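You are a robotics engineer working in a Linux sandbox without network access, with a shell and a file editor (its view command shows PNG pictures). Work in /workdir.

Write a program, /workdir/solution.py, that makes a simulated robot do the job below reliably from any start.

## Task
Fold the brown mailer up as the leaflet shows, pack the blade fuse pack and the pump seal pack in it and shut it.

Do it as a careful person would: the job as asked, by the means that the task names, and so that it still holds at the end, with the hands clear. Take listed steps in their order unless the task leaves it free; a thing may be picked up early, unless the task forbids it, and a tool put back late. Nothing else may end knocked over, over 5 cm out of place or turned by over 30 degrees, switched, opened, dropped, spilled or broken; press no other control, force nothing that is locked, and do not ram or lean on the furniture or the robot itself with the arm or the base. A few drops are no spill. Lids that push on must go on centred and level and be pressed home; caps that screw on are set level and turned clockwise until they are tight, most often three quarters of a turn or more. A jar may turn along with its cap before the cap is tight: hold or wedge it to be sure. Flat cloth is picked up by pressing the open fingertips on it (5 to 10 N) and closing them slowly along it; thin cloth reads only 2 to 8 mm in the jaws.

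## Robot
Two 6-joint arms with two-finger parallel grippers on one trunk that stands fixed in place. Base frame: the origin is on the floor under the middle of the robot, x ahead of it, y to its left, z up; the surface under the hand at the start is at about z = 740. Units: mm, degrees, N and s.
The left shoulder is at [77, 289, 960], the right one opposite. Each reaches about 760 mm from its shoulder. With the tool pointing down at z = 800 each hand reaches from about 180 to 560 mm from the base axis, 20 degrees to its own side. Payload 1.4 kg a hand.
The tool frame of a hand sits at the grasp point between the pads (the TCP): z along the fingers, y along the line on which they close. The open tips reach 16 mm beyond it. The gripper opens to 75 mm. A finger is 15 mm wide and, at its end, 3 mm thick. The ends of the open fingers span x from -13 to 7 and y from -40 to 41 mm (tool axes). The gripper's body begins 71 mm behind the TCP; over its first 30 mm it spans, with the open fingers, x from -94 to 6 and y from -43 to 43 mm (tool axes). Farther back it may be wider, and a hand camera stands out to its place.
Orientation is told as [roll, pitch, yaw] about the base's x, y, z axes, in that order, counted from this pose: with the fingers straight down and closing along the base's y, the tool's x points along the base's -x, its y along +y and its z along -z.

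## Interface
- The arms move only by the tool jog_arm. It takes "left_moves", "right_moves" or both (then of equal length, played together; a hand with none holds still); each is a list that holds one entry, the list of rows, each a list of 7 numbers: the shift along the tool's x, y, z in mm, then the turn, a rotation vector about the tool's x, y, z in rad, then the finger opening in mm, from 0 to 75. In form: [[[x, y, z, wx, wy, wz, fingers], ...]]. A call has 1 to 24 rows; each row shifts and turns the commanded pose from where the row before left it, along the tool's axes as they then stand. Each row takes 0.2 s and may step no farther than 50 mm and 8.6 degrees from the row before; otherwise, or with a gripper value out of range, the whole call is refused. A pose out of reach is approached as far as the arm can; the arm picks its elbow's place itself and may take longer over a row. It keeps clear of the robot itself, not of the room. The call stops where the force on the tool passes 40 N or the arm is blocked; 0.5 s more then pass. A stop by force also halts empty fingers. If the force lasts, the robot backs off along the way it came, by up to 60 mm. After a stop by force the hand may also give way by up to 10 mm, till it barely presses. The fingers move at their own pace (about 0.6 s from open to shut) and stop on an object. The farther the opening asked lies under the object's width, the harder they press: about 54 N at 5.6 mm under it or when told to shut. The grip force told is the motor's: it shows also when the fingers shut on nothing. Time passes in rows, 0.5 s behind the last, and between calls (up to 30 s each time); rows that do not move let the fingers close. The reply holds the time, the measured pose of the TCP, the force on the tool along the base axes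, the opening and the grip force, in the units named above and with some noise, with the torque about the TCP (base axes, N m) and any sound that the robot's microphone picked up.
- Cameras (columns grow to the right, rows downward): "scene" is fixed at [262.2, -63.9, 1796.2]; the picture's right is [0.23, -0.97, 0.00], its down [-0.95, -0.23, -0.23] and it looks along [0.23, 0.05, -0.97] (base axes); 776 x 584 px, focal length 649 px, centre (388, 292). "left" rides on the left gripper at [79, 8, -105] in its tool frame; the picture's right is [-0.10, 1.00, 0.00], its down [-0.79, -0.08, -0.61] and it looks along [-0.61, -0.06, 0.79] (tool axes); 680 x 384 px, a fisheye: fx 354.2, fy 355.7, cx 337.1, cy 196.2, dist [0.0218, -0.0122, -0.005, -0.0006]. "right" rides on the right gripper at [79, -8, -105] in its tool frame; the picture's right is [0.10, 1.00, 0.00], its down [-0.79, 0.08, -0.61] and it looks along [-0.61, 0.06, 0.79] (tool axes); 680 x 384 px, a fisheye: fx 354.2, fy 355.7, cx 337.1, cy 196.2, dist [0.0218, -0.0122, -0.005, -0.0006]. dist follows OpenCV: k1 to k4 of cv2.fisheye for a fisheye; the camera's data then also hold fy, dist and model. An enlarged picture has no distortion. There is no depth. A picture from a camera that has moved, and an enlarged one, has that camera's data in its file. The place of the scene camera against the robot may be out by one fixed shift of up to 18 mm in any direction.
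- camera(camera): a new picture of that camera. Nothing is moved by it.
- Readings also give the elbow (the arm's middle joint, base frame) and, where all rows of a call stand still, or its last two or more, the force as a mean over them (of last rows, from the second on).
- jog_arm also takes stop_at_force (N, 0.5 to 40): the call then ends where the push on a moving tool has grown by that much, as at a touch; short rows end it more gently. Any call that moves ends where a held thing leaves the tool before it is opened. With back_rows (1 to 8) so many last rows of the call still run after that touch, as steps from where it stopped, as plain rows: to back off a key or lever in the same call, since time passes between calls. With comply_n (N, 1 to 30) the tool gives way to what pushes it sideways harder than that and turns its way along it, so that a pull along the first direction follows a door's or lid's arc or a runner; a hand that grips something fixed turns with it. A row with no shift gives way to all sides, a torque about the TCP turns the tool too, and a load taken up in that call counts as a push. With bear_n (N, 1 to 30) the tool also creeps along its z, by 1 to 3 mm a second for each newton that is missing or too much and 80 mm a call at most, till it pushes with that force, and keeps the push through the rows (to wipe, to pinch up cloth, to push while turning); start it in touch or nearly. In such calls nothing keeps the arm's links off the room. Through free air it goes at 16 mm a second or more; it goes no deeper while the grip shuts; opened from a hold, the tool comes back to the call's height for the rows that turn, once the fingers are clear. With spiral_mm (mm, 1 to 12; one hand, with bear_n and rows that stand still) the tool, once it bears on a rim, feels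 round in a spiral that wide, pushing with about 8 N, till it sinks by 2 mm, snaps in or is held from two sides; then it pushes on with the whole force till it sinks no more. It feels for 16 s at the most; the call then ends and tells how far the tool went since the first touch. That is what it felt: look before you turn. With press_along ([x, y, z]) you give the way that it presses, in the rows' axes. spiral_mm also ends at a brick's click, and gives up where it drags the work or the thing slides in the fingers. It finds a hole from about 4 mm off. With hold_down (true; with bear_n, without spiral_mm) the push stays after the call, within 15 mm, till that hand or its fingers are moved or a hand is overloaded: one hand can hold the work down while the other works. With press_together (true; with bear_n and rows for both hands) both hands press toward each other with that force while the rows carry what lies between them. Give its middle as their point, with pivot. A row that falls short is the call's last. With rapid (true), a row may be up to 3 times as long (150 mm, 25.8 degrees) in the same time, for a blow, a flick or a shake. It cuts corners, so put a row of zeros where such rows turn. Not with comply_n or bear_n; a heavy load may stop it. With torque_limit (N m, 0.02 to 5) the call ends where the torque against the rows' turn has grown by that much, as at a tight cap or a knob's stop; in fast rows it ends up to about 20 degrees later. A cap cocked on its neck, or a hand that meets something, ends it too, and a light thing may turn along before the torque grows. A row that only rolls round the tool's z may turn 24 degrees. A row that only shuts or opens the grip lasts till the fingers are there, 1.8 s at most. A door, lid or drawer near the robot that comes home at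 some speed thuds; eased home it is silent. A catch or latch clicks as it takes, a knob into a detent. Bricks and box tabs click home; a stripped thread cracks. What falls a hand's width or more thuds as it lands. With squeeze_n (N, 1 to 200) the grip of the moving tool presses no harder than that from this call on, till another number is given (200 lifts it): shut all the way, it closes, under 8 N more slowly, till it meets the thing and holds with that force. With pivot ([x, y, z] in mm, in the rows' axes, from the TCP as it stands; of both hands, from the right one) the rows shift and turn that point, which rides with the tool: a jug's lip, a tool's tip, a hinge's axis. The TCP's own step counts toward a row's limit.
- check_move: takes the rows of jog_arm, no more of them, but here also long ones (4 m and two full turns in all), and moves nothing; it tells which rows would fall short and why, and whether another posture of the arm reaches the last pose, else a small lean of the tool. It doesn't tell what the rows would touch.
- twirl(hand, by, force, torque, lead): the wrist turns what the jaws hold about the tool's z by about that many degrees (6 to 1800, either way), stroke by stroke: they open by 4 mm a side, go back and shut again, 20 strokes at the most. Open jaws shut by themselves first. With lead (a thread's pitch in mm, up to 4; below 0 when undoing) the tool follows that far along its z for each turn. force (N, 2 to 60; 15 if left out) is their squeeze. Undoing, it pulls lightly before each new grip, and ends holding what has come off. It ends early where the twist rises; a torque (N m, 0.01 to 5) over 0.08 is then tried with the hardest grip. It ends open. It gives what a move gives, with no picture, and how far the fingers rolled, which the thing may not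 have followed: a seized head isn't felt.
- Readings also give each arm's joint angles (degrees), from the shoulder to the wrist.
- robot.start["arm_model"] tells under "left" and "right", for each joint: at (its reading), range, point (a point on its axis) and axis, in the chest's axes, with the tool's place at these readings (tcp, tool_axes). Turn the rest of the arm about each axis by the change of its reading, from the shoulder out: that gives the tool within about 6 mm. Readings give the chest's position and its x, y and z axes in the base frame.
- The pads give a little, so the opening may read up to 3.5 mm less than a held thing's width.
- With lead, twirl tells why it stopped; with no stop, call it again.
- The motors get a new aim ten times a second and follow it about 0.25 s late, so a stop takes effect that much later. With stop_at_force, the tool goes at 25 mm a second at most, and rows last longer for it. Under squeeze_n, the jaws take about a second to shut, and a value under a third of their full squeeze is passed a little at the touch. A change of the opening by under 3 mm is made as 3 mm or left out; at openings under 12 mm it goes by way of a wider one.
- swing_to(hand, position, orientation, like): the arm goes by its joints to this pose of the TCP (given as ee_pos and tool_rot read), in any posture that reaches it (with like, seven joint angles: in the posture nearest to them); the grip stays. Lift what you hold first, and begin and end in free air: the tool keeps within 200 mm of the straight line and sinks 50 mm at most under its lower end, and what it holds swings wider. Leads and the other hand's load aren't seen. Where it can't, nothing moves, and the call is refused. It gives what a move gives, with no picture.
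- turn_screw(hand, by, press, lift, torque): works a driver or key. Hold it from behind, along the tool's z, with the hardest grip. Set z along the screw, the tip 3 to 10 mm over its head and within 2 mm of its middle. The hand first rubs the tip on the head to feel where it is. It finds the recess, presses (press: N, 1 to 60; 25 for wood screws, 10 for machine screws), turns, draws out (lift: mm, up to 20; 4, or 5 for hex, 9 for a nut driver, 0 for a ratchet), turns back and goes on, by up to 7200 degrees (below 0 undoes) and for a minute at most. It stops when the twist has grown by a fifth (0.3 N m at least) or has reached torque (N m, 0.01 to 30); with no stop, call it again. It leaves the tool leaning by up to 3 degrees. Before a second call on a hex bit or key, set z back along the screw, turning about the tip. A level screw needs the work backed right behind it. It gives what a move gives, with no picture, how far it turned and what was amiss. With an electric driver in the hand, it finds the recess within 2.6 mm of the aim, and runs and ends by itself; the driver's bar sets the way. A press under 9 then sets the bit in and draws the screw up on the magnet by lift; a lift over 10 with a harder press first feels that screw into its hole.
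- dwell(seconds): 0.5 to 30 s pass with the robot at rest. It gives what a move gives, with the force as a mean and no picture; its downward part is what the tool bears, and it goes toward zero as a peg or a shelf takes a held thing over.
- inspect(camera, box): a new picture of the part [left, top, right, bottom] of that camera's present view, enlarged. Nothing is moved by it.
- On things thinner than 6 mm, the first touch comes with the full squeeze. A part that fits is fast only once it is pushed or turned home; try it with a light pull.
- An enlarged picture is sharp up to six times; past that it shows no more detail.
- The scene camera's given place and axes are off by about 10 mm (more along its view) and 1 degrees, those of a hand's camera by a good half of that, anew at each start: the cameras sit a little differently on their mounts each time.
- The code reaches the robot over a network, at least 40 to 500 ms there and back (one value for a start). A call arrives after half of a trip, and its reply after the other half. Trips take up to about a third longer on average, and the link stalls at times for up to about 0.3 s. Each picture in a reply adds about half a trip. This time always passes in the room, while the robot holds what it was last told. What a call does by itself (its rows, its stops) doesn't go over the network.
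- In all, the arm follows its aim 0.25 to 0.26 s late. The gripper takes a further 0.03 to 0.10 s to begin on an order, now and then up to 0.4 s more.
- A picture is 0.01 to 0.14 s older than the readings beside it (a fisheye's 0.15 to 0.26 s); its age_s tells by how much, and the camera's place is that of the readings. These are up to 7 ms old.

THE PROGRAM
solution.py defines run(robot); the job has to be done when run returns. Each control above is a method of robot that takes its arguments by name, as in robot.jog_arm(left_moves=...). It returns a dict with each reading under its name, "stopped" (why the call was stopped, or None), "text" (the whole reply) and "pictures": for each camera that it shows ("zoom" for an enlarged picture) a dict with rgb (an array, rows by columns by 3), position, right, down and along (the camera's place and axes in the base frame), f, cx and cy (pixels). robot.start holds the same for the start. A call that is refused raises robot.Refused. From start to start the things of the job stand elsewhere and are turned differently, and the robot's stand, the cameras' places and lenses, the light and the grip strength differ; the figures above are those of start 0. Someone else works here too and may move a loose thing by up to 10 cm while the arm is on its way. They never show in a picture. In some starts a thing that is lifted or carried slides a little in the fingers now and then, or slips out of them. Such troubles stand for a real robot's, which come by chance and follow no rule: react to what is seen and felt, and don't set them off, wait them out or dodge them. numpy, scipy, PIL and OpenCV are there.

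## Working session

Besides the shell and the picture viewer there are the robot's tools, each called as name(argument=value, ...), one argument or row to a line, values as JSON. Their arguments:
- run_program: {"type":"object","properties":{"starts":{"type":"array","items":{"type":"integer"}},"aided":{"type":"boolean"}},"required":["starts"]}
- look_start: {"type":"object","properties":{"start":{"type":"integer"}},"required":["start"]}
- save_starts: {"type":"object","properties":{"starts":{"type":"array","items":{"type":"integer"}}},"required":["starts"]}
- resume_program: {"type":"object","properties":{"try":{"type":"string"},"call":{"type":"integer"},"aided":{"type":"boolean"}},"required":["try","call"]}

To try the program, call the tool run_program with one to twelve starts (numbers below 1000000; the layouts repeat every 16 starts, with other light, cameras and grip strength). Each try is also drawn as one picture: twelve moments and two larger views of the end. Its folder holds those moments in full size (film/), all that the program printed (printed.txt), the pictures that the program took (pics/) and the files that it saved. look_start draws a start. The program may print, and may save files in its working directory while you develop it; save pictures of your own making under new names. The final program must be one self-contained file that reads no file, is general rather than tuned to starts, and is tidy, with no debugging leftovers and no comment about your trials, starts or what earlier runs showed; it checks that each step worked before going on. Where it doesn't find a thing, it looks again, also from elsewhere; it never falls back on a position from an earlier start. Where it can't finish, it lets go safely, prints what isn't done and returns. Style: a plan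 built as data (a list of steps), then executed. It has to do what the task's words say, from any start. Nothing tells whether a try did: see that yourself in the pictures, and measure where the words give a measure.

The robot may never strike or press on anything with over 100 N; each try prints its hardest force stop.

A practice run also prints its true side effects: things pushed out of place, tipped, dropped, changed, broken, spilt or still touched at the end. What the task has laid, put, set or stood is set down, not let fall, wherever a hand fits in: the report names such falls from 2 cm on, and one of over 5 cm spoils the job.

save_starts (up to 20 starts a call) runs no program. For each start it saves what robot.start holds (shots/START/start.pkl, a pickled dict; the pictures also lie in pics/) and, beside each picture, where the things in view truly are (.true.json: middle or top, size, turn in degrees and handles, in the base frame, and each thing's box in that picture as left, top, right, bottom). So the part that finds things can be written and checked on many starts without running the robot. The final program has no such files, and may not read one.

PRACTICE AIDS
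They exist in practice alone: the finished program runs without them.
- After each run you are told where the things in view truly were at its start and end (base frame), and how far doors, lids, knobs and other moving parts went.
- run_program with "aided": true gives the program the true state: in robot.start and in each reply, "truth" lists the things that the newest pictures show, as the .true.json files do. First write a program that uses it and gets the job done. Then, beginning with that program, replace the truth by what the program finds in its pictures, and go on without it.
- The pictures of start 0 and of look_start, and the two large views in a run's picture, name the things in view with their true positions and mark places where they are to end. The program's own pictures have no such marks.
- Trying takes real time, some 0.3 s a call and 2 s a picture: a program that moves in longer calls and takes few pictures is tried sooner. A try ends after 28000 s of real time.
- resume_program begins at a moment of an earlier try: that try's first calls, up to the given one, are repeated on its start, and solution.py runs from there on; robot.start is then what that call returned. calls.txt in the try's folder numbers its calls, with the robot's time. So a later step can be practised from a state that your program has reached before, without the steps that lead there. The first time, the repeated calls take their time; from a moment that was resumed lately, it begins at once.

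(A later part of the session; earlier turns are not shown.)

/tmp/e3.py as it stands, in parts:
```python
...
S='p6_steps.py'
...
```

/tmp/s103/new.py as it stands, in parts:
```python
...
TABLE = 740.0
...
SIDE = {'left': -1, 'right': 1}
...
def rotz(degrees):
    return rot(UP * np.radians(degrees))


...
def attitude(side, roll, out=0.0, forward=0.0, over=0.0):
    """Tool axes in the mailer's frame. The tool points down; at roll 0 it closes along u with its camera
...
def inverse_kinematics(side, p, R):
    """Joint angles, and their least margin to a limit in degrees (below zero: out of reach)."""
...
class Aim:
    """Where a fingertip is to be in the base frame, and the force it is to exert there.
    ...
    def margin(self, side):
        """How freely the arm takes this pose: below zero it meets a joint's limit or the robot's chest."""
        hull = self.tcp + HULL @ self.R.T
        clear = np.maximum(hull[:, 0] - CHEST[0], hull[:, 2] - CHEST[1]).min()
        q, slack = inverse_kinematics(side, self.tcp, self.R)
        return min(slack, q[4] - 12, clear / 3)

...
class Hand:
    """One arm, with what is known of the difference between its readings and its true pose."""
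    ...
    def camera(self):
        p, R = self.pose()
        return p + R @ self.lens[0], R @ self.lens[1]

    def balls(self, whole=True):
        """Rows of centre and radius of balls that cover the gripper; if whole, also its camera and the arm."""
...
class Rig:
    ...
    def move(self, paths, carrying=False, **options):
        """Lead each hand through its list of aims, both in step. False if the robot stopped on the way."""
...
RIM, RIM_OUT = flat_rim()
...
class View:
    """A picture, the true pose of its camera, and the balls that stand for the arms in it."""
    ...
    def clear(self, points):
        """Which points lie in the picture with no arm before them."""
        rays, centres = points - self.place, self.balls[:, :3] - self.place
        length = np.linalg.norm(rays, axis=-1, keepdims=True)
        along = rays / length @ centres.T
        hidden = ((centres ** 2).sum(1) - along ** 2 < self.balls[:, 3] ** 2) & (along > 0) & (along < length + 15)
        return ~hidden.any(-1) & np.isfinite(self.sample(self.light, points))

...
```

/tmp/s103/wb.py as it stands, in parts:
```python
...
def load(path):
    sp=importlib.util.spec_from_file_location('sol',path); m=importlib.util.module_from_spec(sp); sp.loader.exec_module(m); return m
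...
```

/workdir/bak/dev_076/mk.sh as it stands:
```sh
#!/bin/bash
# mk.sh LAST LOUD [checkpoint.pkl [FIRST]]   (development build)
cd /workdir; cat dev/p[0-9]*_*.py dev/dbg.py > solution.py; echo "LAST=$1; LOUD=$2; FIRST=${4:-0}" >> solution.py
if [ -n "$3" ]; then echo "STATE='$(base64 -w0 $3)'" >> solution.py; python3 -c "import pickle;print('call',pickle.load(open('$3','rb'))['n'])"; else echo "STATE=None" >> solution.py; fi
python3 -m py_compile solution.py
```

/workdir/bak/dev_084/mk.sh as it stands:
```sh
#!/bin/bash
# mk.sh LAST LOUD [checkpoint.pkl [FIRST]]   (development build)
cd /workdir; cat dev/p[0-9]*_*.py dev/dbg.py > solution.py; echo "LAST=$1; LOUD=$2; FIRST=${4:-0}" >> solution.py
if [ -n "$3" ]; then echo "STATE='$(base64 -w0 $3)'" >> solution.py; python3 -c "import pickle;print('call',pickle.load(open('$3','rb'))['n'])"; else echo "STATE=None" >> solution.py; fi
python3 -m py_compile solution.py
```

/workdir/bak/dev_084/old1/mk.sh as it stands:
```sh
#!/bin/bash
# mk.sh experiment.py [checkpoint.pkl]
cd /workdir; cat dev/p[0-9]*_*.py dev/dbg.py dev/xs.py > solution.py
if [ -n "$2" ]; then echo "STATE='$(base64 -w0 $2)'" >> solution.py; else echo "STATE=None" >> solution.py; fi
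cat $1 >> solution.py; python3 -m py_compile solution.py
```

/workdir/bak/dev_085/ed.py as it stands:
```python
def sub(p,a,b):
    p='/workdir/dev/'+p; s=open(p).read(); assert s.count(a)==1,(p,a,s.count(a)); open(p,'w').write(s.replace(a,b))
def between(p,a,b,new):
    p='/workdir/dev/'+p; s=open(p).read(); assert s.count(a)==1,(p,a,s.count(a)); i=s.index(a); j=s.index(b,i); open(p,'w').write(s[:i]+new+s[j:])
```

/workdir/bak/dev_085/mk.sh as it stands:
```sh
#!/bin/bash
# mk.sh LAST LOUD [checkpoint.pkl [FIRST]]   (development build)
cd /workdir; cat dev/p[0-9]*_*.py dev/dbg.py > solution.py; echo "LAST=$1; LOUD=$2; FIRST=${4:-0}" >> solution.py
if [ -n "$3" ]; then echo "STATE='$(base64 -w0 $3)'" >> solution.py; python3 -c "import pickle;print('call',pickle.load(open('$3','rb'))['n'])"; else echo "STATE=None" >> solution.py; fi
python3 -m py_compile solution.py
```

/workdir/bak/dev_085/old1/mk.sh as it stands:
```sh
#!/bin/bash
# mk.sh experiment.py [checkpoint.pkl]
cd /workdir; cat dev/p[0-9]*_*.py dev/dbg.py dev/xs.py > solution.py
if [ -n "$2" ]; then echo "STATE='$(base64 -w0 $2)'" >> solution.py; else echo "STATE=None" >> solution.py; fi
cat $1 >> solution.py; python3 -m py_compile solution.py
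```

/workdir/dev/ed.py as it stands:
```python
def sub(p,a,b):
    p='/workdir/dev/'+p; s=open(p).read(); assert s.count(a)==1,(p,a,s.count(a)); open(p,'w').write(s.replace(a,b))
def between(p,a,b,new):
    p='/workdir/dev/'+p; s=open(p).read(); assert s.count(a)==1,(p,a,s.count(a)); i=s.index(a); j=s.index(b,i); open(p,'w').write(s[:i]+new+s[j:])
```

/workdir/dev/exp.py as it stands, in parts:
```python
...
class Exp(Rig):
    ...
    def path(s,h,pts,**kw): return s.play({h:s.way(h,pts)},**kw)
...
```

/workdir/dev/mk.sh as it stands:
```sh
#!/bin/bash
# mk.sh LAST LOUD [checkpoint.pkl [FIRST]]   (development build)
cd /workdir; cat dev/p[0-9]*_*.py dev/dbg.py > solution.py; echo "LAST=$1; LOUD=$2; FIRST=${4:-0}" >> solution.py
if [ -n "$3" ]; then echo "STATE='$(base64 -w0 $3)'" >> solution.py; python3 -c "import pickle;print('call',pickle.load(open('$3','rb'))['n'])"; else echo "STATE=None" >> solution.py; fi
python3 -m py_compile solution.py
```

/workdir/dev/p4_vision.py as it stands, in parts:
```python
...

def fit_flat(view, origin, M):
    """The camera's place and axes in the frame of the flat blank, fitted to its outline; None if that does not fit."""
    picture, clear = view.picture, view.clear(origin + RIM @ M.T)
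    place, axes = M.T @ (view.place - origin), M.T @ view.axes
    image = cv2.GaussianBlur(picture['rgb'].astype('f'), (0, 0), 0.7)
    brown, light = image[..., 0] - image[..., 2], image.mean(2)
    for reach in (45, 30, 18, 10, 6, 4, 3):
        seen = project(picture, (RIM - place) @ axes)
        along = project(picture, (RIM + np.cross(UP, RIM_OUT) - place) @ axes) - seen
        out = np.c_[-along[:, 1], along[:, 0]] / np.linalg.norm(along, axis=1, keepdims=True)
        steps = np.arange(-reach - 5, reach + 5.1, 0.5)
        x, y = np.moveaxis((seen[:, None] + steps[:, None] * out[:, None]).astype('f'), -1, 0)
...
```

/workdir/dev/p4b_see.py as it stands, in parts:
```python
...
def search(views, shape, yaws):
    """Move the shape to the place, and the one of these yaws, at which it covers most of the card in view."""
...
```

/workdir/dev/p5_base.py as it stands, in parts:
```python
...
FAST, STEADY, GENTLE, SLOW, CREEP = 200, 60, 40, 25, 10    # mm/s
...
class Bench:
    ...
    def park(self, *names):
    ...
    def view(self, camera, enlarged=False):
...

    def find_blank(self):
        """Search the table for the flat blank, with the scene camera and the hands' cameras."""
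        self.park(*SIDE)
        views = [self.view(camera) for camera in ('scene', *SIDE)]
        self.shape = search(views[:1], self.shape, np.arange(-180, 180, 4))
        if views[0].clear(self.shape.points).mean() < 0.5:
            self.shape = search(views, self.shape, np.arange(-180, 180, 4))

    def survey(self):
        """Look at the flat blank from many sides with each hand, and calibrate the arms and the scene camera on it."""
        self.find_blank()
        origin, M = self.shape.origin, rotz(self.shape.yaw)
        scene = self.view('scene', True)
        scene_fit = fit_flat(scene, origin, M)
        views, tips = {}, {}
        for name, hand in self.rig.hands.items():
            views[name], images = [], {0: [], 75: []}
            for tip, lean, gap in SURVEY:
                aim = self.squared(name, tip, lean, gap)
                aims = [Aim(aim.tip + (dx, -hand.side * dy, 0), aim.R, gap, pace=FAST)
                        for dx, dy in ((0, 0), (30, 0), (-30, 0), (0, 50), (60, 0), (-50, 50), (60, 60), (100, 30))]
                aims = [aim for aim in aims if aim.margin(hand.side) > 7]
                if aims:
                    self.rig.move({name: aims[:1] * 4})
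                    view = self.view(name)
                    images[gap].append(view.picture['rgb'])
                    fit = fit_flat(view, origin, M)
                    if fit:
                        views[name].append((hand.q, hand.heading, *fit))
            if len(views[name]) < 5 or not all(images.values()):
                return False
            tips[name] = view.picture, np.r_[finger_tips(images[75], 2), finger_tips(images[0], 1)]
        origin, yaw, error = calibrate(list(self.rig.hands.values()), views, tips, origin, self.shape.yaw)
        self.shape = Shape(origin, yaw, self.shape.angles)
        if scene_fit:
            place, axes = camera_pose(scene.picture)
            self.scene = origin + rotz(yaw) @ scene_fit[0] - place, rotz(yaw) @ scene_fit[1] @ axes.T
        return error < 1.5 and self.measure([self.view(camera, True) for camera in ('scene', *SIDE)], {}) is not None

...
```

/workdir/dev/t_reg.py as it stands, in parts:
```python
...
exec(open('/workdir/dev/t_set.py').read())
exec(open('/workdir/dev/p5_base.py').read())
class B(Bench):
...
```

```bash
cd /workdir && cat > /tmp/s103/ov.py <<'E'
import sys,json,pickle,numpy as np,importlib.util,itertools
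sp=importlib.util.spec_from_file_location('sol','/tmp/s103/new.py'); S=importlib.util.module_from_spec(sp); sp.loader.exec_module(S)
st=pickle.load(open('shots/0/start.pkl','rb'))
H={n:S.Hand(n,st) for n in S.SIDE}
T=[json.load(open(f'shots/{n}/pics/000_scene.true.json'))['things'][0] for n in range(16)]
pts=np.array([np.array(t['centre'])+S.RIM[::3]@S.rotz(t['yaw']).T for t in T])
V=S.View(st['pictures']['left'],*H['left'].camera(),H['left'].balls(False))
def cover(x,y,z,lean):
    out=np.zeros(pts.shape[:2],bool); m=99
    for n,s in S.SIDE.items():
        a=S.Aim((x,-y*s,S.TABLE+z),S.rotz(-90)@S.attitude(s,*lean),75); m=min(m,a.margin(s))
        if m<12: return None
        h=H[n]; h.reading=a.tcp,a.R; h.q=S.inverse_kinematics(s,a.tcp,a.R)[0]; h.width=75
        V.place,V.axes=h.camera(); V.balls=h.balls(False)
        out|=V.clear(pts)
    return out.mean(1),m
res=[]
for x,y,z,a,b,c in itertools.product((300,370,440,500),(130,180,240),(220,280,340),(0,30,60,90),(-15,0,15,30),(-15,0,15,30)):
    r=cover(x,y,z,(a,b,c))
    if r: res.append((r[0].min()+r[0].mean(),r[0].min(),r[0].mean(),r[1],x,y,z,a,b,c))
res.sort(reverse=True)
for r in res[:25]: print(np.round(r,2))
print([r for r in res if r[6]==220][:3]); print([r for r in res if r[6]==280 and r[5]>=180][:3])
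E
time python3 /tmp/s103/ov.py
```

```text
[  2.     1.     1.    43.93 370.   180.   280.    60.    30.    30.  ]
[  2.     1.     1.    41.56 300.   240.   220.    30.    15.    30.  ]
[  2.    1.    1.   39.4 300.  180.  280.   60.   30.   30. ]
[  2.     1.     1.    37.81 370.   240.   280.    60.    30.    30.  ]
[  2.     1.     1.    26.06 440.   240.   340.    60.    30.    30.  ]
[  2.     1.     1.    24.59 370.   240.   340.    60.    30.    30.  ]
[  2.     1.     1.    19.33 300.   240.   340.    60.    30.    30.  ]
[  1.99   0.99   1.    40.05 440.   240.   280.    60.    30.    30.  ]
[  1.99   0.99   1.    31.41 300.   240.   280.    60.    30.    30.  ]
[  1.99   0.99   1.    24.4  300.   180.   280.    60.    30.    15.  ]
[  1.99   0.99   1.    15.81 300.   240.   280.    30.    15.    15.  ]
[  1.97   0.98   1.    32.45 300.   180.   220.    30.    15.    15.  ]
[  1.96   0.97   0.99  15.16 300.   240.   220.    30.    30.     0.  ]
[  1.96   0.96   1.    25.   300.   180.   280.    90.    30.    15.  ]
[  1.96   0.96   1.    13.36 300.   240.   340.    30.     0.    30.  ]
[  1.96   0.96   1.    33.6  370.   130.   220.    60.    30.    30.  ]
[  1.95   0.96   0.99  41.56 300.   180.   220.    30.    15.    30.  ]
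[  1.95   0.96   0.99  25.03 370.   180.   280.    60.    30.    15.  ]
[  1.95   0.97   0.98  26.95 500.   130.   220.    60.    30.    15.  ]
[  1.95   0.95   1.    25.04 300.   180.   280.    30.     0.    30.  ]
[  1.95   0.95   1.    16.28 300.   240.   280.    60.    30.    15.  ]
[  1.95   0.95   1.    33.6  300.   130.   220.    60.    30.    30.  ]
[  1.95   0.96   0.99  18.52 300.   180.   220.    30.    15.     0.  ]
[  1.94   0.95   0.99  29.8  300.   240.   280.    30.    15.    30.  ]
[  1.94   0.94   0.99  44.95 440.   180.   280.    60.    30.    30.  ]
[(np.float64(2.0), np.float64(1.0), np.float64(1.0), np.float64(41.562339692144974), 300, 240, 220, 30, 15, 30), (np.float64(1.9744094488188977), np.float64(0.9763779527559056), np.float64(0.9980314960629921), np.float64(32.44664248862167), 300, 180, 220, 30, 15, 15), (np.float64(1.9625984251968505), np.float64(0.968503937007874), np.float64(0.9940944881889764), np.float64(15.157472584018777), 300, 240, 220, 30, 30, 0)]
[(np.float64(2.0), np.float64(1.0), np.float64(1.0), np.float64(43.93184710167818), 370, 180, 280, 60, 30, 30), (np.float64(2.0), np.float64(1.0), np.float64(1.0), np.float64(39.396765044172284), 300, 180, 280, 60, 30, 30), (np.float64(2.0), np.float64(1.0), np.float64(1.0), np.float64(37.814245620556186), 370, 240, 280, 60, 30, 30)]
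real	0m2.882s
user	0m2.942s
sys	0m0.072s
```

```bash
cd /workdir && python3 - <<'E'
import sys; sys.path.insert(0,'dev')
from ed import *
between('p5_base.py','    def find_blank(self):','        views, tips = {}, {}','''    def find_blank(self):
        """Search the table for the flat blank: where the hands' cameras put it, and where the scene camera does."""
        self.park(*SIDE)
        self.rig.move({name: [Aim((370, -240 * side, TABLE + 280), rotz(-90) @ attitude(side, 60, 30, 30), 75,
                                  pace=FAST)] * 3 for name, side in SIDE.items()})
        by_hands = search([self.view(name) for name in SIDE], self.shape, np.arange(-180, 180, 4))
        self.park(*SIDE)
        return by_hands, search([self.view('scene')], by_hands, by_hands.yaw + np.arange(-12, 13, 4))

    def survey(self):
        """Look at the flat blank from many sides with each hand, and calibrate the arms and the scene camera on it."""
        by_hands, by_scene = self.find_blank()
        self.shape = by_scene
        scene = self.view('scene', True)
        scene_fit = fit_flat(scene, by_scene)
        self.shape = by_hands
''')
sub('p5_base.py','fit = fit_flat(view, origin, M)','fit = fit_flat(view, by_hands) or fit_flat(view, by_scene)')
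sub('p5_base.py','views, tips, origin, self.shape.yaw)','views, tips, by_hands.origin, by_hands.yaw)')
sub('p4_vision.py','def fit_flat(view, origin, M):','def fit_flat(view, guess):')
sub('p4_vision.py','''    picture, clear = view.picture, view.clear(origin + RIM @ M.T)
''','''    origin, M = guess.origin, rotz(guess.yaw)
    picture, clear = view.picture, view.clear(origin + RIM @ M.T)
''')
E
grep -n "find_blank\|fit_flat\|survey" dev/*.py; sed -n 330,700p dev/p6_steps.py
```

```text
dev/exp.py:65:                cp,cR,n,e=fit_flat(c,s.M.T@(cp-s.O),s.M.T@cR); ims[g].append(c['rgb'])
dev/fake.py:37:def survey(J):
dev/fake.py:39:    if J.surveyed is None: m=T['brown mailer']; J.shape=S.Shape(S.vec(*m['centre'][:2],740),m['yaw'],J.shape.angles)
dev/fake.py:41:S.Bench.survey=survey; S.table_front=lambda v:EDGE[n]; S.Bench.view=lambda *a:None; S.find_pack=lambda v,k,*a:P[k]
dev/flatfit.py:15:def fit_flat(c,p,R,dbg=None):
dev/p4_vision.py:25:def fit_flat(view, guess):
dev/p5_base.py:177:    def find_blank(self):
dev/p5_base.py:186:    def survey(self):
dev/p5_base.py:188:        by_hands, by_scene = self.find_blank()
dev/p5_base.py:191:        scene_fit = fit_flat(scene, by_scene)
dev/p5_base.py:205:                    fit = fit_flat(view, by_hands) or fit_flat(view, by_scene)
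dev/p6_steps.py:46:        self.surveyed, self.packs = None, {}
dev/p6_steps.py:59:        return self.surveyed is not None and np.linalg.norm(self.surveyed - self.shape.origin) < 45
dev/p6_steps.py:63:        if not self.survey():
dev/p6_steps.py:65:        self.surveyed = self.shape.origin
dev/xs.py:4:    true_frame(J); k=np.argmin(np.linalg.norm(np.array(ST)-J.origin[:2],axis=1)); J.survey(); m=J.rig.robot.T['brown mailer']; off=J.origin-vec(*m['centre'][:2],TABLE)
dev/xs.py:7:    J.survey(); J.rig.picture('scene'); J.off=np.r_[J.origin[:2],J.yaw]-truth_pose(J); print(J.origin,J.yaw,J.off); save(J,'cal')
            self.follow(way.arc(hinge, out, 50, [75], 0.4, 0, STEADY).arc(hinge, out, 50, (86, 93), 1.3, 0, STEADY))
            self.run(way.arc(hinge, out, 50, [70], 0, 0, STEADY).to(by=UP * 60, pace=FAST))
        self.see({wall: 83})

    # ---- side walls

    def is_lid_back(self, name):
        return self.stands(name) or self.lid_lean() < 3.5 and name not in self.caught

    def push_lid_back(self, name):
        """Nudge the lid back, so that its wing is out of a side wall's way."""
        self.caught.discard(name)
        self.hold(OTHER[name], 'front wall')
        way, hinge, start = self.way(name), vec(62, 55.2, 64.4), 90 - self.lid_lean()
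        way.to((170, -20, 185), (90, 35, 43), 0, 0, NONE, FAST).arc(hinge, -BACK, 88, [start - 22])
        self.run(way.arc(hinge, -BACK, 88, [start - 4], pace=STEADY))
        self.follow(way.arc(hinge, -BACK, 88, (90, 93), 0.8, 0, GENTLE), 1.0)
        self.run(way.arc(hinge, -BACK, 88, [68], 0, 0, STEADY).to((170, -20, 185), pace=FAST))
        self.see({'lid': 90 - self.angle('back')})

    def lift_side(self, name):
        """Lift a side flap off the table, so far that it stays a little raised."""
        self.hold(OTHER[name], 'front wall')
        way = self.way(name).to((235, -6, 90), (0, 8, 0), 50, -1, NONE, FAST)
        hinge, radius = self.catch(way, vec(98.3, -6, 0), vec(229.7, -6, 0), ((0, 8, 0), (0, 15, 0)), 50, -1)
        self.run(way.arc(hinge, RIGHT, radius, [3], 0.1, 3.5, 15, lambda angle: (0, 42, 0)))
        for angle, under in ((12, 0), (24, 3), (36, 8), (48, 13), (58, 16)):
            way.arc(hinge, RIGHT, radius - under, [angle], 0.85 * min(1, angle / 22), 3.5 * (1 - angle / 60), 30)
        self.run(way)
        way.arc(hinge, RIGHT, radius - 14, (45, 33, 22), 0.2, 0, STEADY).to(by=(36, 0, -5), push=NONE)
        self.run(way.to(by=(5, 0, 70), pace=FAST))
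        self.see({f'{name} outer': 24})

    def raise_side(self, way, v, forward):
        """Bring a side wall upright, with the inner finger over its inner half.
        Gives the angle at which that half then is; None if the wall has caught on something."""
        base, start = vec(98.3, v, CARD / 2), self.angle(f'{way.name} outer')
        curl = self.angle(f'{way.name} top') + self.angle(f'{way.name} inner')
        if curl < 60:
            way.to((255, v, 95), (0, 48, forward), 0, 0, NONE, FAST).to((250, v, 25)).to((235, v, 14), pace=STEADY)
            way.to((208, v, 14)).arc(base, RIGHT, 110, [20], 0.2).arc(base, RIGHT, 110, (35, 50), 0.5)
            self.run(way.to(gap=75, finger=1).to().to())
            if self.follow(way.arc(base, RIGHT, 110, (62, 76, 88), 0.8)):
                return 0
            self.caught.add(way.name)
            self.run(way.arc(base, RIGHT, 110, (55, 35), 0.2).to(by=45 * RIGHT, push=NONE))
            return None
        base += 3 * RIGHT
        foot = base + 52 * vec(cos(start - 10), 0, sin(start - 10))
        way.to(foot + (25, 0, 65), (0, 48, forward), 75, -1, NONE, FAST).to(foot + (20, 0, 15))
        self.run(way.to(foot, pace=STEADY))
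        self.follow(way.arc(base, RIGHT, 52, np.linspace(start, 90, 5), 1.5, 0, GENTLE,
                            lambda angle: (0, min(48, 115 - angle), forward)))
        self.run(way.to(lean=(0, 10, forward), gap=60))
        return 100

    def is_rolled(self, name):
        return self.stands(name) and name not in self.loose

    def stands(self, name):
        return self.angle(f'{name} outer') > 78 and self.angle(f'{name} top') + self.angle(f'{name} inner') > 150

    def roll_side(self, name):
        """Raise a side wall, roll its inner half over the ears and work its tabs into the slots."""
        v, forward = -22, 21

        def roll(rows, held):
            for angle, out, radius in rows:
                push = vec(min(-2.2 * cos(angle), -0.5), 0, -2.2 * sin(angle)) if held else -2 * UP
                tip = vec(95 - 5 * np.clip((angle - 70) / 30, 0, 1) - radius * sin(angle), v, 64 + radius * cos(angle))
                gap = (100 - tip[0]) * cos(out) + (66 - tip[2]) * sin(max(0, -out)) + max(0, (130 - angle) / 4)
                way.to(tip, (0, out, forward), min(75, gap) if angle > 100 else 75, 1, push, GENTLE)
            return way

        def astride(lean, depth=30):
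            """The middle between the fingertips, from the wall's top, when they clamp the wall at this lean."""
            gap = (9.5 + depth * sin(lean)) / cos(lean)
            return vec(depth * sin(lean) - gap / 2 * cos(lean), 0, -depth * cos(lean) - gap / 2 * sin(lean))

        if self.stands(name):
            way, rolled = self.way(name), True
            way.to((160, v, 130), (0, 0, forward), 48, 1, NONE, FAST).to((72, v, 90), (0, -10, forward))
            self.run(way.to((72, v, 35), pace=STEADY))
        else:
            self.hold(OTHER[name], 'front wall')
            way = self.way(name)
            start = self.raise_side(way, v, forward)
            rolled = start is not None and self.follow(roll([row for row in ROLL if row[0] > start], True))
            self.run(way.to(way.tip(), push=-2 * UP))
            if rolled:
                self.let_go()
                self.run(roll(((145, -10, 46), (153, -18, 45)), False))
        self.rig.clicks = 0
        self.loose.discard(name)
        if rolled:
            self.run(roll([(160, -22, 44)], False))
            self.run(way.to(finger=-1).to(gap=24, pace=SLOW).to().to().to().to().to(), squeeze_n=30)
            self.rig.grip(name, 0, 6)
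            top = way.tip() - astride(22)
            for lean, outward, down, squeeze in CLAMP * 3:
                if not self.rig.clicks:
                    way.to(top + astride(lean, 26), (0, -lean, forward), push=(outward, 0, -down), pace=SLOW)
                    self.run(way.to(), squeeze_n=squeeze)
            self.rig.move({name: [way.hand.here()]}, squeeze_n=5)
            self.rig.grip(name, 60)
        else:
            reached = np.degrees(np.arctan2(92 - way.tip()[0], way.tip()[2] - 64))
            self.run(roll([row for row in ROLL[::-1] if 45 < row[0] < reached], False))
        self.run(way.to(way.tip(), push=NONE).to(by=(-8, 0, 30), pace=STEADY).to(by=UP * 50, lean=(0, 0, forward)))
        self.see({f'{name} outer': 90, f'{name} inner': 102, f'{name} top': 78})

    def is_locked(self, name):
        return name in self.locked

    def lock_side(self, name):
        """Press on the top of a side wall till its tabs click home."""
        way = self.way(name).to((130, -35, 110), (90, 0, 17), 34, 0, NONE, FAST).to((94.5, -8, 90))
        self.run(way.to().to().to(by=UP * -21, pace=SLOW))
        self.run(way.to(way.tip() - UP * 2, push=-26 * UP).to())
        self.release(way)
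        (self.locked if self.rig.clicks else self.loose).add(name)
        self.see({f'{name} outer': 90, f'{name} inner': 90})

    # ---- wings, tuck flap and lid

    def crease_wing(self, name):
        """Pinch a wing and swing it in, which breaks its crease."""
        self.hold(OTHER[name], 'front wall')
        way, v = self.way(name), on_lid(0, self.lid_lean(), 42)[1] - CARD / 2

        def swing(angle):
            return vec(86.8 + 38 * cos(angle), v - 38 * sin(angle), 131), (90 - angle, 45 * cos(angle), 45 * sin(angle))

        start = self.angle(f'{name} wing')
        way.to((215, 30, 200), swing(start)[1], 44, 0, NONE, FAST).to(swing(start)[0], by=(45, 0, 45))
        self.run(way.to(*swing(start), pace=STEADY).to().to())
        self.rig.grip(name, 0, 40)
        for angle in np.linspace(start, 104, 8)[1:]:
            way.to(*swing(angle))
        self.run(way)
        self.rig.wait(3)
        self.run(way.to(*swing(70)))
        self.rig.grip(name, 36)
        self.run(way.to(by=(18, -40, 45)).to((185, -10, 175), (75, 50, 10), pace=FAST))
        self.see({f'{name} wing': 58})

    def fold_wing(self, name):
        """Fold a wing close to the lid between the fingers, so that it springs back to square."""
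        self.hold(OTHER[name], 'front wall')
        way, v, start = self.way(name), on_lid(0, self.lid_lean(), 50)[1] - CARD / 2, self.angle(f'{name} wing')

        def at(angle):
            return vec(86.8 + 38 * cos(angle) + 1.4 * sin(angle), v - 38 * sin(angle) + 1.4 * cos(angle), 122)

        way.to((175, v - 30, 140), (90, 62, 0), 75, 1, NONE, FAST)
        self.run(way.to(at(start - 3) + (28, 0, 3), pace=STEADY))
        for angle, force, gap in ((start, 0.5, 75), (72, 1.8, 75), (85, 2.6, 68), (100, 2.8, 56), (115, 2.8, 46),
                                  (130, 2.6, 36), (142, 2.2, 28)):
            if angle >= start:
                way.to(at(angle), gap=gap, push=force * vec(-sin(angle), -cos(angle) * (1 if angle < 110 else 0.5), 0),
                       pace=GENTLE)
        self.follow(way)
        way.to(finger=-1).to((way.tip(-1)[0] - 3, v + 1.4, 122), gap=38 * sin(157) + CARD, push=-0.7 * RIGHT, pace=SLOW)
        self.run(way.to().to(), squeeze_n=15)
        self.rig.wait(SET_TIME)
        way.to(finger=1).to(at(125), gap=42, push=-RIGHT, pace=GENTLE).to(at(100), gap=56, push=NONE).to(at(80), gap=62)
        self.run(way.to(by=(60, 0, 20), pace=FAST), squeeze_n=200)
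        self.see({f'{name} wing': 90})

    def fold_tuck(self):
        """Pinch the tuck flap and turn it forward, then push it on with the upper finger, toward the lid's hinge.
        It is left well short of square, so that it will bear on the front wall and keep the lid shut."""
        self.hold('left', 'front wall')
        way, lid, start, reach, over = self.way('right'), self.lid_lean(), self.angle('tuck'), 40, 77
        first = min(lid + start, over)

        def bend(tuck, lid_moment, gap):
            lean, stiff = lid + lid_moment / 14, 172 if start < 50 else 172 * np.clip((tuck - start) / 60, 0, 1)
            return way.to(on_tuck(52, lean, tuck, reach - 2), (90, 22, 0, over), gap, -1,
                          tuck_push(lean, tuck, reach - 2, stiff, lid_moment), GENTLE)

        grip = on_tuck(52, lid, start, reach, 0)
        way.to((150, 10, 280) if start < 30 else (150, -50, 250), (90, 32, 0, max(8, first - 15)), 50, 0, NONE, FAST)
        way.to(grip + 22 * RIGHT + 38 * along_flap(first + 25 * cos(first)), (90, 22, 0, first))
        self.run(way.to(grip + 20 * RIGHT + 25 * along_flap(first), pace=STEADY).to(grip).to().to())
        if start < 50:
            self.rig.grip('right', 0)
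            for t in np.linspace(0, 1, 8)[1:]:
                lean, tuck = lid - 3 * t, start + t * (over - lid + 3 - start)
                way.to(on_tuck(52, lean, tuck, reach, 0), (90, 22, 0, lean + tuck), push=1.7 * t * BACK, pace=GENTLE)
            self.run(way)
            self.run(bend(over - lid + 3, -40, 0))
        for tuck, lid_moment, gap in ((84, 0, 13), (93, 25, 18), (103, 20, 24), (113, -10, 24), (120, -45, 24),
                                      (122, -55, 24)):
            bend(tuck, lid_moment, gap)
        self.follow(way, 3.5, 3)
        self.rig.wait(3)
        for tuck, share, gap in ((105, 0.5, 24), (85, 0.15, 30), (64, 0, 44)):
            way.to(on_tuck(52, lid, tuck, reach), gap=gap, push=share * tuck_push(lid, tuck, reach, 162, 0))
        self.run(way.to(by=UP * 8).to(by=(15, -50, 18), pace=STEADY).to((170, -45, 220), (90, 35, 0, 25), pace=FAST))
        self.let_go()
        self.see({'lid': self.angle('lid') + 3, 'tuck': 72})

    def tilt_lid(self):
        """Bear down on the lid's corner and swing it half way, so that it stays leaning a little forward."""
        way, lid, tuck = self.way('right'), self.lid_lean(), self.angle('tuck')
        corner = on_tuck(8, lid, tuck, 12)
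        way.to((170, 0, 220), (90, 36, 0), 24, 1, NONE, FAST).to(corner + (20, -8, 40))
        self.run(way.to(corner + UP * 5, (90, 36, 0, -10), pace=STEADY).to(corner, push=-2 * UP, pace=SLOW))
        for lean, push in ((lid + 4, (0, -0.4, -4.5)), (lid + 10, (0, 0, -5)), (22, (0, 0, -4.2)), (32, (0, 0, -3.2))):
            if lean > lid:
                way.to(on_tuck(8, lean, tuck + 12, 12), push=push, pace=GENTLE)
        self.follow(way.to(on_lid(8, 41, 17), finger=-1, push=(0, 0.6, -2.8)), 1.2)
        way.to(on_lid(8, 22, 17) + (0, 5, 6), push=NONE).to(by=(15, 0, 35), pace=FAST)
        self.run(way.to((170, -10, 220)))
        self.see({'lid': 22, 'tuck': tuck})

    def tuck_in(self):
        """Press the tuck flap in with the front finger, close the rear one on the lid, and lower both till the flap
        is behind the front wall. The rear finger stays on the lid."""
        way, lid, start = self.way('right'), self.lid_lean(), self.angle('tuck')

        def fork(lean, tuck, bear, wider=0.0, higher=0.0):
            front, over = on_tuck(8, lean, tuck, 39), max(-8, lean + tuck / 2 - 90)
            gap = (on_lid(8, lean, 0) - front) @ along_flap(lean - 90) / cos(lean - over)
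            return way.to(front + UP * higher, (90, 32 - lean / 8, 0, over), gap + wider, 1, -UP * bear, GENTLE)

        fork(lid, start, 0, 16, 45).aims[-1].pace = FAST
        self.run(fork(lid, start, 0, 16, 4).to())
        for more, share, bear, wider in ((2, 0.1, 0.4, 14), (5, 0.4, 1, 7), (7, 0.7, 1.6, 2), (9, 1, 2, 0)):
            fork(min(lid + more, 46), start + share * (114 - start), bear, wider)
        for squeeze in (114, 124, 134):
            fork(max(lid, 39), squeeze, 2)
            self.follow(fork(46, squeeze, 2), 1.2)
            views = [self.view('scene', True), self.view('left')]
            if self.measure(views, {'lid': 46, 'tuck': 112}) is not None and self.angle('tuck') > 108:
                way = self.way('right')
                for lean in (52, 57, 62, 67):
                    fork(lean, squeeze, 1.8)
                self.follow(way, 1.2)
                for lean, over, gap in ((69, 15, 48), (73, -3, 60), (76, -3, 75)):
                    way.to(on_lid(8, lean, 35), (90, 25, 0, over), gap, -1, (0, -0.5, -3))
                return self.run(way)
        fork(38, 95, 1, 4)
        fork(30, start, 0, 16, 4)
        self.run(fork(30, start, 0, 16, 45).to((170, -10, 220), pace=FAST))
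        return False

    def shut_lid(self):
        """Lead the tuck flap in, unless it is inside already, and press the lid home."""
        way, lid = self.way('right'), self.lid_lean()
        if lid > ENTRY:
            way.to(on_lid(8, lid, 32) + UP * 50, (90, 25, 0, -3), 75, -1, NONE, FAST)
            self.run(way.to(by=UP * -40, pace=STEADY).to(by=UP * -10, pace=SLOW))
        if lid > ENTRY or self.tuck_in():
            way = self.way('right')
            reach = LID - np.linalg.norm((way.tip() - on_tuck(0, 0, 0, -LID, 0))[1:])
            for lean in (82, 88, 91):
                way.to(on_lid(8, max(lean, lid), reach), push=-4.5 * UP, pace=GENTLE)
            self.follow(way, 1.0)
            self.run(way.to(way.tip() - UP, push=-12 * UP))
            self.rig.wait(SET_TIME)
            self.release(way, 70)
        self.see({'lid': 90, 'tuck': 68})

    def finish(self):
        """Let go of whatever the hands hold and take them clear."""
        self.let_go()
        self.park(*SIDE)


# ---------------------------------------------------------------- the plan

def folded(**least):
    """A check that creases, given with underscores in their names, are folded at least this far."""
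    return lambda job, *_: all(job.angle(name.replace('_', ' ')) >= angle for name, angle in least.items())


class Step(NamedTuple):
    what: str
    action: Callable
    arguments: tuple
    done: Callable         # tells whether the step's aim is met
    tries: int = 3
    back: int = 0          # so many earlier steps are checked again after each try
    needed: bool = True    # if not, the work goes on when its tries are used up


def straightening(wall):
    return Step(f'straighten the {wall} wall', Job.straighten, (wall,), folded(**{wall: 79}), 2, needed=False)


def ear_steps(side):
    for wall in ('back', 'front'):
        yield straightening(wall)
        yield Step(f'fold the {side} {wall} ear in', Job.fold_ear, (side, wall),
                   folded(**{f'{side}_{wall}_ear': 76}), 4, 1)


def side_steps(side, *first):
    yield from first
    yield Step(f'lift the {side} side', Job.lift_side, (side,), folded(**{f'{side}_outer': 12}), 5)
    yield Step(f'roll the {side} side wall in', Job.roll_side, (side,), Job.is_rolled, 6, 1 + len(first))
    yield Step(f'lock the {side} side wall', Job.lock_side, (side,), Job.is_locked, 4, 2)


def wing_steps(side):
    yield Step(f'crease the {side} wing', Job.crease_wing, (side,), folded(**{f'{side}_wing': 42}))
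    yield Step(f'fold the {side} wing', Job.fold_wing, (side,), folded(**{f'{side}_wing': 80}), 3, 1)


PLAN = [
    Step('find the blank', Job.calibrate, (), Job.is_calibrated, 4),
    *[Step(f'clear the {pack} away', Job.put_aside, (pack,), Job.is_aside, 5) for pack in PACKS],
    Step('slide the blank to the middle', Job.go_home, (), Job.is_home, 9),
    Step('calibrate the arms there', Job.calibrate, (), Job.is_calibrated),
    Step('square the blank', Job.go_home, (), Job.is_home, 4, needed=False),
    Step('lift the front and back walls', Job.lift_walls, (), folded(front=35, back=25), 4),
    Step('fold the back wall up', Job.fold_back_wall, (), folded(back=76)),
    Step('fold the front wall up', Job.fold_front_wall, (), folded(front=76)),
    *ear_steps('right'), *ear_steps('left'), straightening('back'),
    *side_steps('right'),
    *side_steps('left', Step('lean the lid back', Job.push_lid_back, ('left',), Job.is_lid_back, 4, needed=False)),
    *[Step(f'pack the {pack}', Job.pack, (pack, u), Job.is_packed, 6) for pack, u in zip(PACKS, (-32, 32))],
    *wing_steps('left'), *wing_steps('right'),
    Step('fold the tuck flap', Job.fold_tuck, (), folded(tuck=68), 4),
    Step('tilt the lid', Job.tilt_lid, (), folded(lid=16)),
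    Step('shut the lid', Job.shut_lid, (), folded(lid=85), 4),
]


def execute(job, plan):
    """Do each step till its check is met. Gives the steps that are left undone."""
    index, tries = 0, [0] * len(plan)
    try:
        while index < len(plan):
            step = plan[index]
            done = step.done(job, *step.arguments)
            if not done and tries[index] < step.tries:
                tries[index] += 1
                step.action(job, *step.arguments)
                index -= step.back
            elif done or not step.needed:
                index += 1
            else:
                raise Failed(f'could not {step.what}')
    except (Failed, job.rig.robot.Refused) as trouble:
        print(f'Stopped: {trouble}.')
    return plan[index:]


def run(robot):
    job = Job(robot)
    undone = execute(job, PLAN)
    job.finish()
    if undone:
        print('Not done: ' + '; '.join(step.what for step in undone) + '.')
    else:
        print('The mailer is folded, packed and shut.')
```

```bash
cd /workdir && dev/mk.sh 40 0
```

```text
(no output)
```

run_program(
  starts=[103,23,7,39,55,215,212,27,200,201,206,205],
  aided=true,
)

```text
start 103: the program ran to its end; ended at 189 s after 92 calls; force stops 0; side effects: none; picture: runs/087_start103/film.png
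truly, at the start (base frame, mm): brown mailer middle [473.0, -67.0, 741.0], turned -80.0 degrees; blade fuse pack middle [517.0, 267.0, 749.0], turned -96.0 degrees; brown mailer inside top [477.0, -67.0, 743.0], turned -80.0 degrees; pump seal pack middle [526.0, -492.0, 749.0], turned -83.0 degrees; brown mailer right front ear middle [410.0, -201.0, 741.0], turned to -0.0 degrees (shut 90.0, open 0.0); brown mailer front wall middle [387.0, -83.0, 741.0], turned to 0.0 degrees (shut 90.0, open 0.0); brown mailer right outer wall middle [497.0, -195.0, 741.0], turned to -0.0 degrees (shut 90.0, open 0.0); brown mailer right wall top middle [503.0, -230.0, 741.0], turned to 0.0 degrees (shut 90.0, open 0.0); brown mailer right inner wall middle [509.0, -263.0, 741.0], turned to 0.0 degrees (shut 90.0, open 0.0); brown mailer left front ear middle [366.0, 35.0, 741.0], turned to -0.0 degrees (shut 90.0, open 0.0); brown mailer right back ear middle [580.0, -170.0, 741.0], turned to 0.0 degrees (shut 90.0, open 0.0); brown mailer back wall middle [560.0, -51.0, 741.0], turned to -0.0 degrees (shut 90.0, open 0.0); brown mailer left outer wall middle [450.0, 60.0, 741.0], turned to -0.0 degrees (shut 90.0, open 0.0); brown mailer left wall top middle [444.0, 95.0, 741.0], turned to 0.0 degrees (shut 90.0, open 0.0); brown mailer left back ear middle [537.0, 66.0, 741.0], turned to 0.0 degrees (shut 90.0, open 0.0); brown mailer right lid wing middle [665.0, -144.0, 741.0], turned to 0.0 degrees (shut 90.0, open 0.0)
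truly, at the end (base frame, mm): brown mailer middle [473.0, -67.0, 741.0], turned -80.0 degrees; blade fuse pack middle [517.0, 267.0, 749.0], turned -96.0 degrees; brown mailer inside top [477.0, -67.0, 743.0], turned -80.0 degrees; pump seal pack middle [526.0, -492.0, 749.0], turned -83.0 degrees; brown mailer left inner wall middle [437.0, 128.0, 741.0], turned to 0.0 degrees (shut 90.0, open 0.0); brown mailer left wall top middle [444.0, 95.0, 741.0], turned to 0.0 degrees (shut 90.0, open 0.0); brown mailer left outer wall middle [450.0, 60.0, 741.0], turned to -0.0 degrees (shut 90.0, open 0.0); brown mailer left back ear middle [537.0, 66.0, 741.0], turned to 0.0 degrees (shut 90.0, open 0.0); brown mailer right front ear middle [410.0, -201.0, 741.0], turned to -0.0 degrees (shut 90.0, open 0.0); brown mailer right inner wall middle [509.0, -263.0, 741.0], turned to 0.0 degrees (shut 90.0, open 0.0); brown mailer left front ear middle [366.0, 35.0, 741.0], turned to -0.0 degrees (shut 90.0, open 0.0); brown mailer left lid wing middle [625.0, 73.0, 741.0], turned to 0.0 degrees (shut 90.0, open 0.0); brown mailer right wall top middle [503.0, -230.0, 741.0], turned to 0.0 degrees (shut 90.0, open 0.0); brown mailer right outer wall middle [497.0, -195.0, 741.0], turned to -0.0 degrees (shut 90.0, open 0.0); brown mailer back wall middle [560.0, -51.0, 741.0], turned to -0.0 degrees (shut 90.0, open 0.0); brown mailer front wall middle [387.0, -83.0, 741.0], turned to 0.0 degrees (shut 90.0, open 0.0)
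truly, parts that move: brown mailer right front ear turns from 90 (shut) to 0 (open) degrees: -0 at the start, -0 to -0 on the way, -0 at the end; brown mailer front wall turns from 90 (shut) to 0 (open) degrees: 0 at the start, 0 to 0 on the way, 0 at the end; brown mailer right outer wall turns from 90 (shut) to 0 (open) degrees: -0 at the start, -0 to -0 on the way, -0 at the end; brown mailer right wall top turns from 90 (shut) to 0 (open) degrees: 0 at the start, 0 to 0 on the way, 0 at the end; brown mailer right inner wall turns from 90 (shut) to 0 (open) degrees: 0 at the start, 0 to 0 on the way, 0 at the end; brown mailer left front ear turns from 90 (shut) to 0 (open) degrees: -0 at the start, -0 to -0 on the way, -0 at the end; brown mailer right back ear turns from 90 (shut) to 0 (open) degrees: 0 at the start, 0 to 0 on the way, 0 at the end; brown mailer back wall turns from 90 (shut) to 0 (open) degrees: -0 at the start, -0 to -0 on the way, -0 at the end
Stopped: could not find the blank.
FAILED 0 find the blank call 92 | []
steps 0 0 0 0  t=188

start 23: the program ran to its end; ended at 1198 s after 660 calls; force stops 0; side effects: none; picture: runs/087_start23/film.png
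truly, at the start (base frame, mm): brown mailer middle [473.0, -67.0, 741.0], turned -80.0 degrees; blade fuse pack middle [517.0, 267.0, 749.0], turned -96.0 degrees; brown mailer inside top [477.0, -67.0, 743.0], turned -80.0 degrees; pump seal pack middle [526.0, -492.0, 749.0], turned -83.0 degrees; brown mailer right front ear middle [410.0, -201.0, 741.0], turned to -0.0 degrees (shut 90.0, open 0.0); brown mailer right wall top middle [503.0, -230.0, 741.0], turned to 0.0 degrees (shut 90.0, open 0.0); brown mailer right outer wall middle [497.0, -195.0, 741.0], turned to -0.0 degrees (shut 90.0, open 0.0); brown mailer right inner wall middle [509.0, -263.0, 741.0], turned to 0.0 degrees (shut 90.0, open 0.0); brown mailer front wall middle [387.0, -83.0, 741.0], turned to 0.0 degrees (shut 90.0, open 0.0); brown mailer right back ear middle [580.0, -170.0, 741.0], turned to 0.0 degrees (shut 90.0, open 0.0); brown mailer left front ear middle [366.0, 35.0, 741.0], turned to -0.0 degrees (shut 90.0, open 0.0); brown mailer back wall middle [560.0, -51.0, 741.0], turned to -0.0 degrees (shut 90.0, open 0.0); brown mailer left outer wall middle [450.0, 60.0, 741.0], turned to -0.0 degrees (shut 90.0, open 0.0); brown mailer right lid wing middle [665.0, -144.0, 741.0], turned to 0.0 degrees (shut 90.0, open 0.0); brown mailer left wall top middle [444.0, 95.0, 741.0], turned to 0.0 degrees (shut 90.0, open 0.0); brown mailer left inner wall middle [437.0, 128.0, 741.0], turned to 0.0 degrees (shut 90.0, open 0.0)
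truly, at the end (base frame, mm): brown mailer right wall top middle [389.0, -103.0, 805.0], turned to 88.2 degrees (shut 90.0, open 0.0); brown mailer right outer wall middle [389.0, -106.0, 773.0], turned to 89.6 degrees (shut 90.0, open 0.0); brown mailer right inner wall middle [390.0, -99.0, 774.0], turned to 91.1 degrees (shut 90.0, open 0.0); brown mailer right lid wing middle [391.0, -93.0, 779.0], turned to 92.7 degrees (shut 90.0, open 0.0); brown mailer left wall top middle [394.0, 88.0, 805.0], turned to 89.2 degrees (shut 90.0, open 0.0); brown mailer left front ear middle [362.0, 88.0, 772.0], turned to 89.5 degrees (shut 90.0, open 0.0); brown mailer left outer wall middle [394.0, 91.0, 773.0], turned to 89.6 degrees (shut 90.0, open 0.0); brown mailer left inner wall middle [394.0, 84.0, 774.0], turned to 90.2 degrees (shut 90.0, open 0.0); brown mailer left lid wing middle [395.0, 78.0, 779.0], turned to 94.0 degrees (shut 90.0, open 0.0)
truly, parts that move: brown mailer right front ear turns from 90 (shut) to 0 (open) degrees: -0 at the start, -10.9 to 152.8 on the way, 89.5 at the end; brown mailer right wall top turns from 90 (shut) to 0 (open) degrees: 0 at the start, -0.3 to 89.3 on the way, 88.2 at the end; brown mailer right outer wall turns from 90 (shut) to 0 (open) degrees: -0 at the start, -0 to 90.4 on the way, 89.6 at the end; brown mailer right inner wall turns from 90 (shut) to 0 (open) degrees: 0 at the start, 0 to 114.8 on the way, 91.1 at the end; brown mailer front wall turns from 90 (shut) to 0 (open) degrees: 0 at the start, -1.2 to 141.6 on the way, 89.2 at the end; brown mailer right back ear turns from 90 (shut) to 0 (open) degrees: 0 at the start, -8.1 to 144.6 on the way, 89.5 at the end; brown mailer left front ear turns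 from 90 (shut) to 0 (open) degrees: -0 at the start, -10.9 to 154.8 on the way, 89.5 at the end; brown mailer back wall turns from 90 (shut) to 0 (open) degrees: -0 at the start, -0 to 98.3 on the way, 91.2 at the end
steps 0 3 3 4 6 7 8 10 9 12 11 14 13 16 15 18 19 20 21 22 23 24 25 25 26 27 28 29 30 31 32 33 DONE t=1198

start 7: the program ran to its end; ended at 1169 s after 647 calls; force stops 0; side effects: none; picture: runs/087_start7/film.png
truly, at the start (base frame, mm): brown mailer middle [473.0, -67.0, 741.0], turned -80.0 degrees; blade fuse pack middle [517.0, 267.0, 749.0], turned -96.0 degrees; brown mailer inside top [477.0, -67.0, 743.0], turned -80.0 degrees; pump seal pack middle [526.0, -492.0, 749.0], turned -83.0 degrees; brown mailer left front ear middle [366.0, 35.0, 741.0], turned to -0.0 degrees (shut 90.0, open 0.0); brown mailer right front ear middle [410.0, -201.0, 741.0], turned to -0.0 degrees (shut 90.0, open 0.0); brown mailer front wall middle [387.0, -83.0, 741.0], turned to 0.0 degrees (shut 90.0, open 0.0); brown mailer left wall top middle [444.0, 95.0, 741.0], turned to 0.0 degrees (shut 90.0, open 0.0); brown mailer left outer wall middle [450.0, 60.0, 741.0], turned to -0.0 degrees (shut 90.0, open 0.0); brown mailer left inner wall middle [437.0, 128.0, 741.0], turned to 0.0 degrees (shut 90.0, open 0.0); brown mailer right outer wall middle [497.0, -195.0, 741.0], turned to -0.0 degrees (shut 90.0, open 0.0); brown mailer right wall top middle [503.0, -230.0, 741.0], turned to 0.0 degrees (shut 90.0, open 0.0); brown mailer right inner wall middle [509.0, -263.0, 741.0], turned to 0.0 degrees (shut 90.0, open 0.0); brown mailer left back ear middle [537.0, 66.0, 741.0], turned to 0.0 degrees (shut 90.0, open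 0.0); brown mailer right back ear middle [580.0, -170.0, 741.0], turned to 0.0 degrees (shut 90.0, open 0.0); brown mailer back wall middle [560.0, -51.0, 741.0], turned to -0.0 degrees (shut 90.0, open 0.0)
truly, at the end (base frame, mm): brown mailer middle [394.0, 3.0, 741.0], turned -91.0 degrees; brown mailer right wall top middle [393.0, -93.0, 805.0], turned to 87.9 degrees (shut 90.0, open 0.0); brown mailer left wall top middle [395.0, 98.0, 805.0], turned to 89.2 degrees (shut 90.0, open 0.0); brown mailer right front ear middle [361.0, -92.0, 772.0], turned to 89.5 degrees (shut 90.0, open 0.0); brown mailer left front ear middle [363.0, 98.0, 772.0], turned to 89.5 degrees (shut 90.0, open 0.0); brown mailer right outer wall middle [393.0, -96.0, 773.0], turned to 89.6 degrees (shut 90.0, open 0.0); brown mailer left outer wall middle [395.0, 101.0, 773.0], turned to 89.6 degrees (shut 90.0, open 0.0); brown mailer right inner wall middle [393.0, -89.0, 774.0], turned to 91.4 degrees (shut 90.0, open 0.0); brown mailer right lid wing middle [394.0, -83.0, 779.0], turned to 92.7 degrees (shut 90.0, open 0.0); brown mailer left inner wall middle [395.0, 94.0, 774.0], turned to 90.2 degrees (shut 90.0, open 0.0); brown mailer left lid wing middle [396.0, 88.0, 779.0], turned to 94.1 degrees (shut 90.0, open 0.0)
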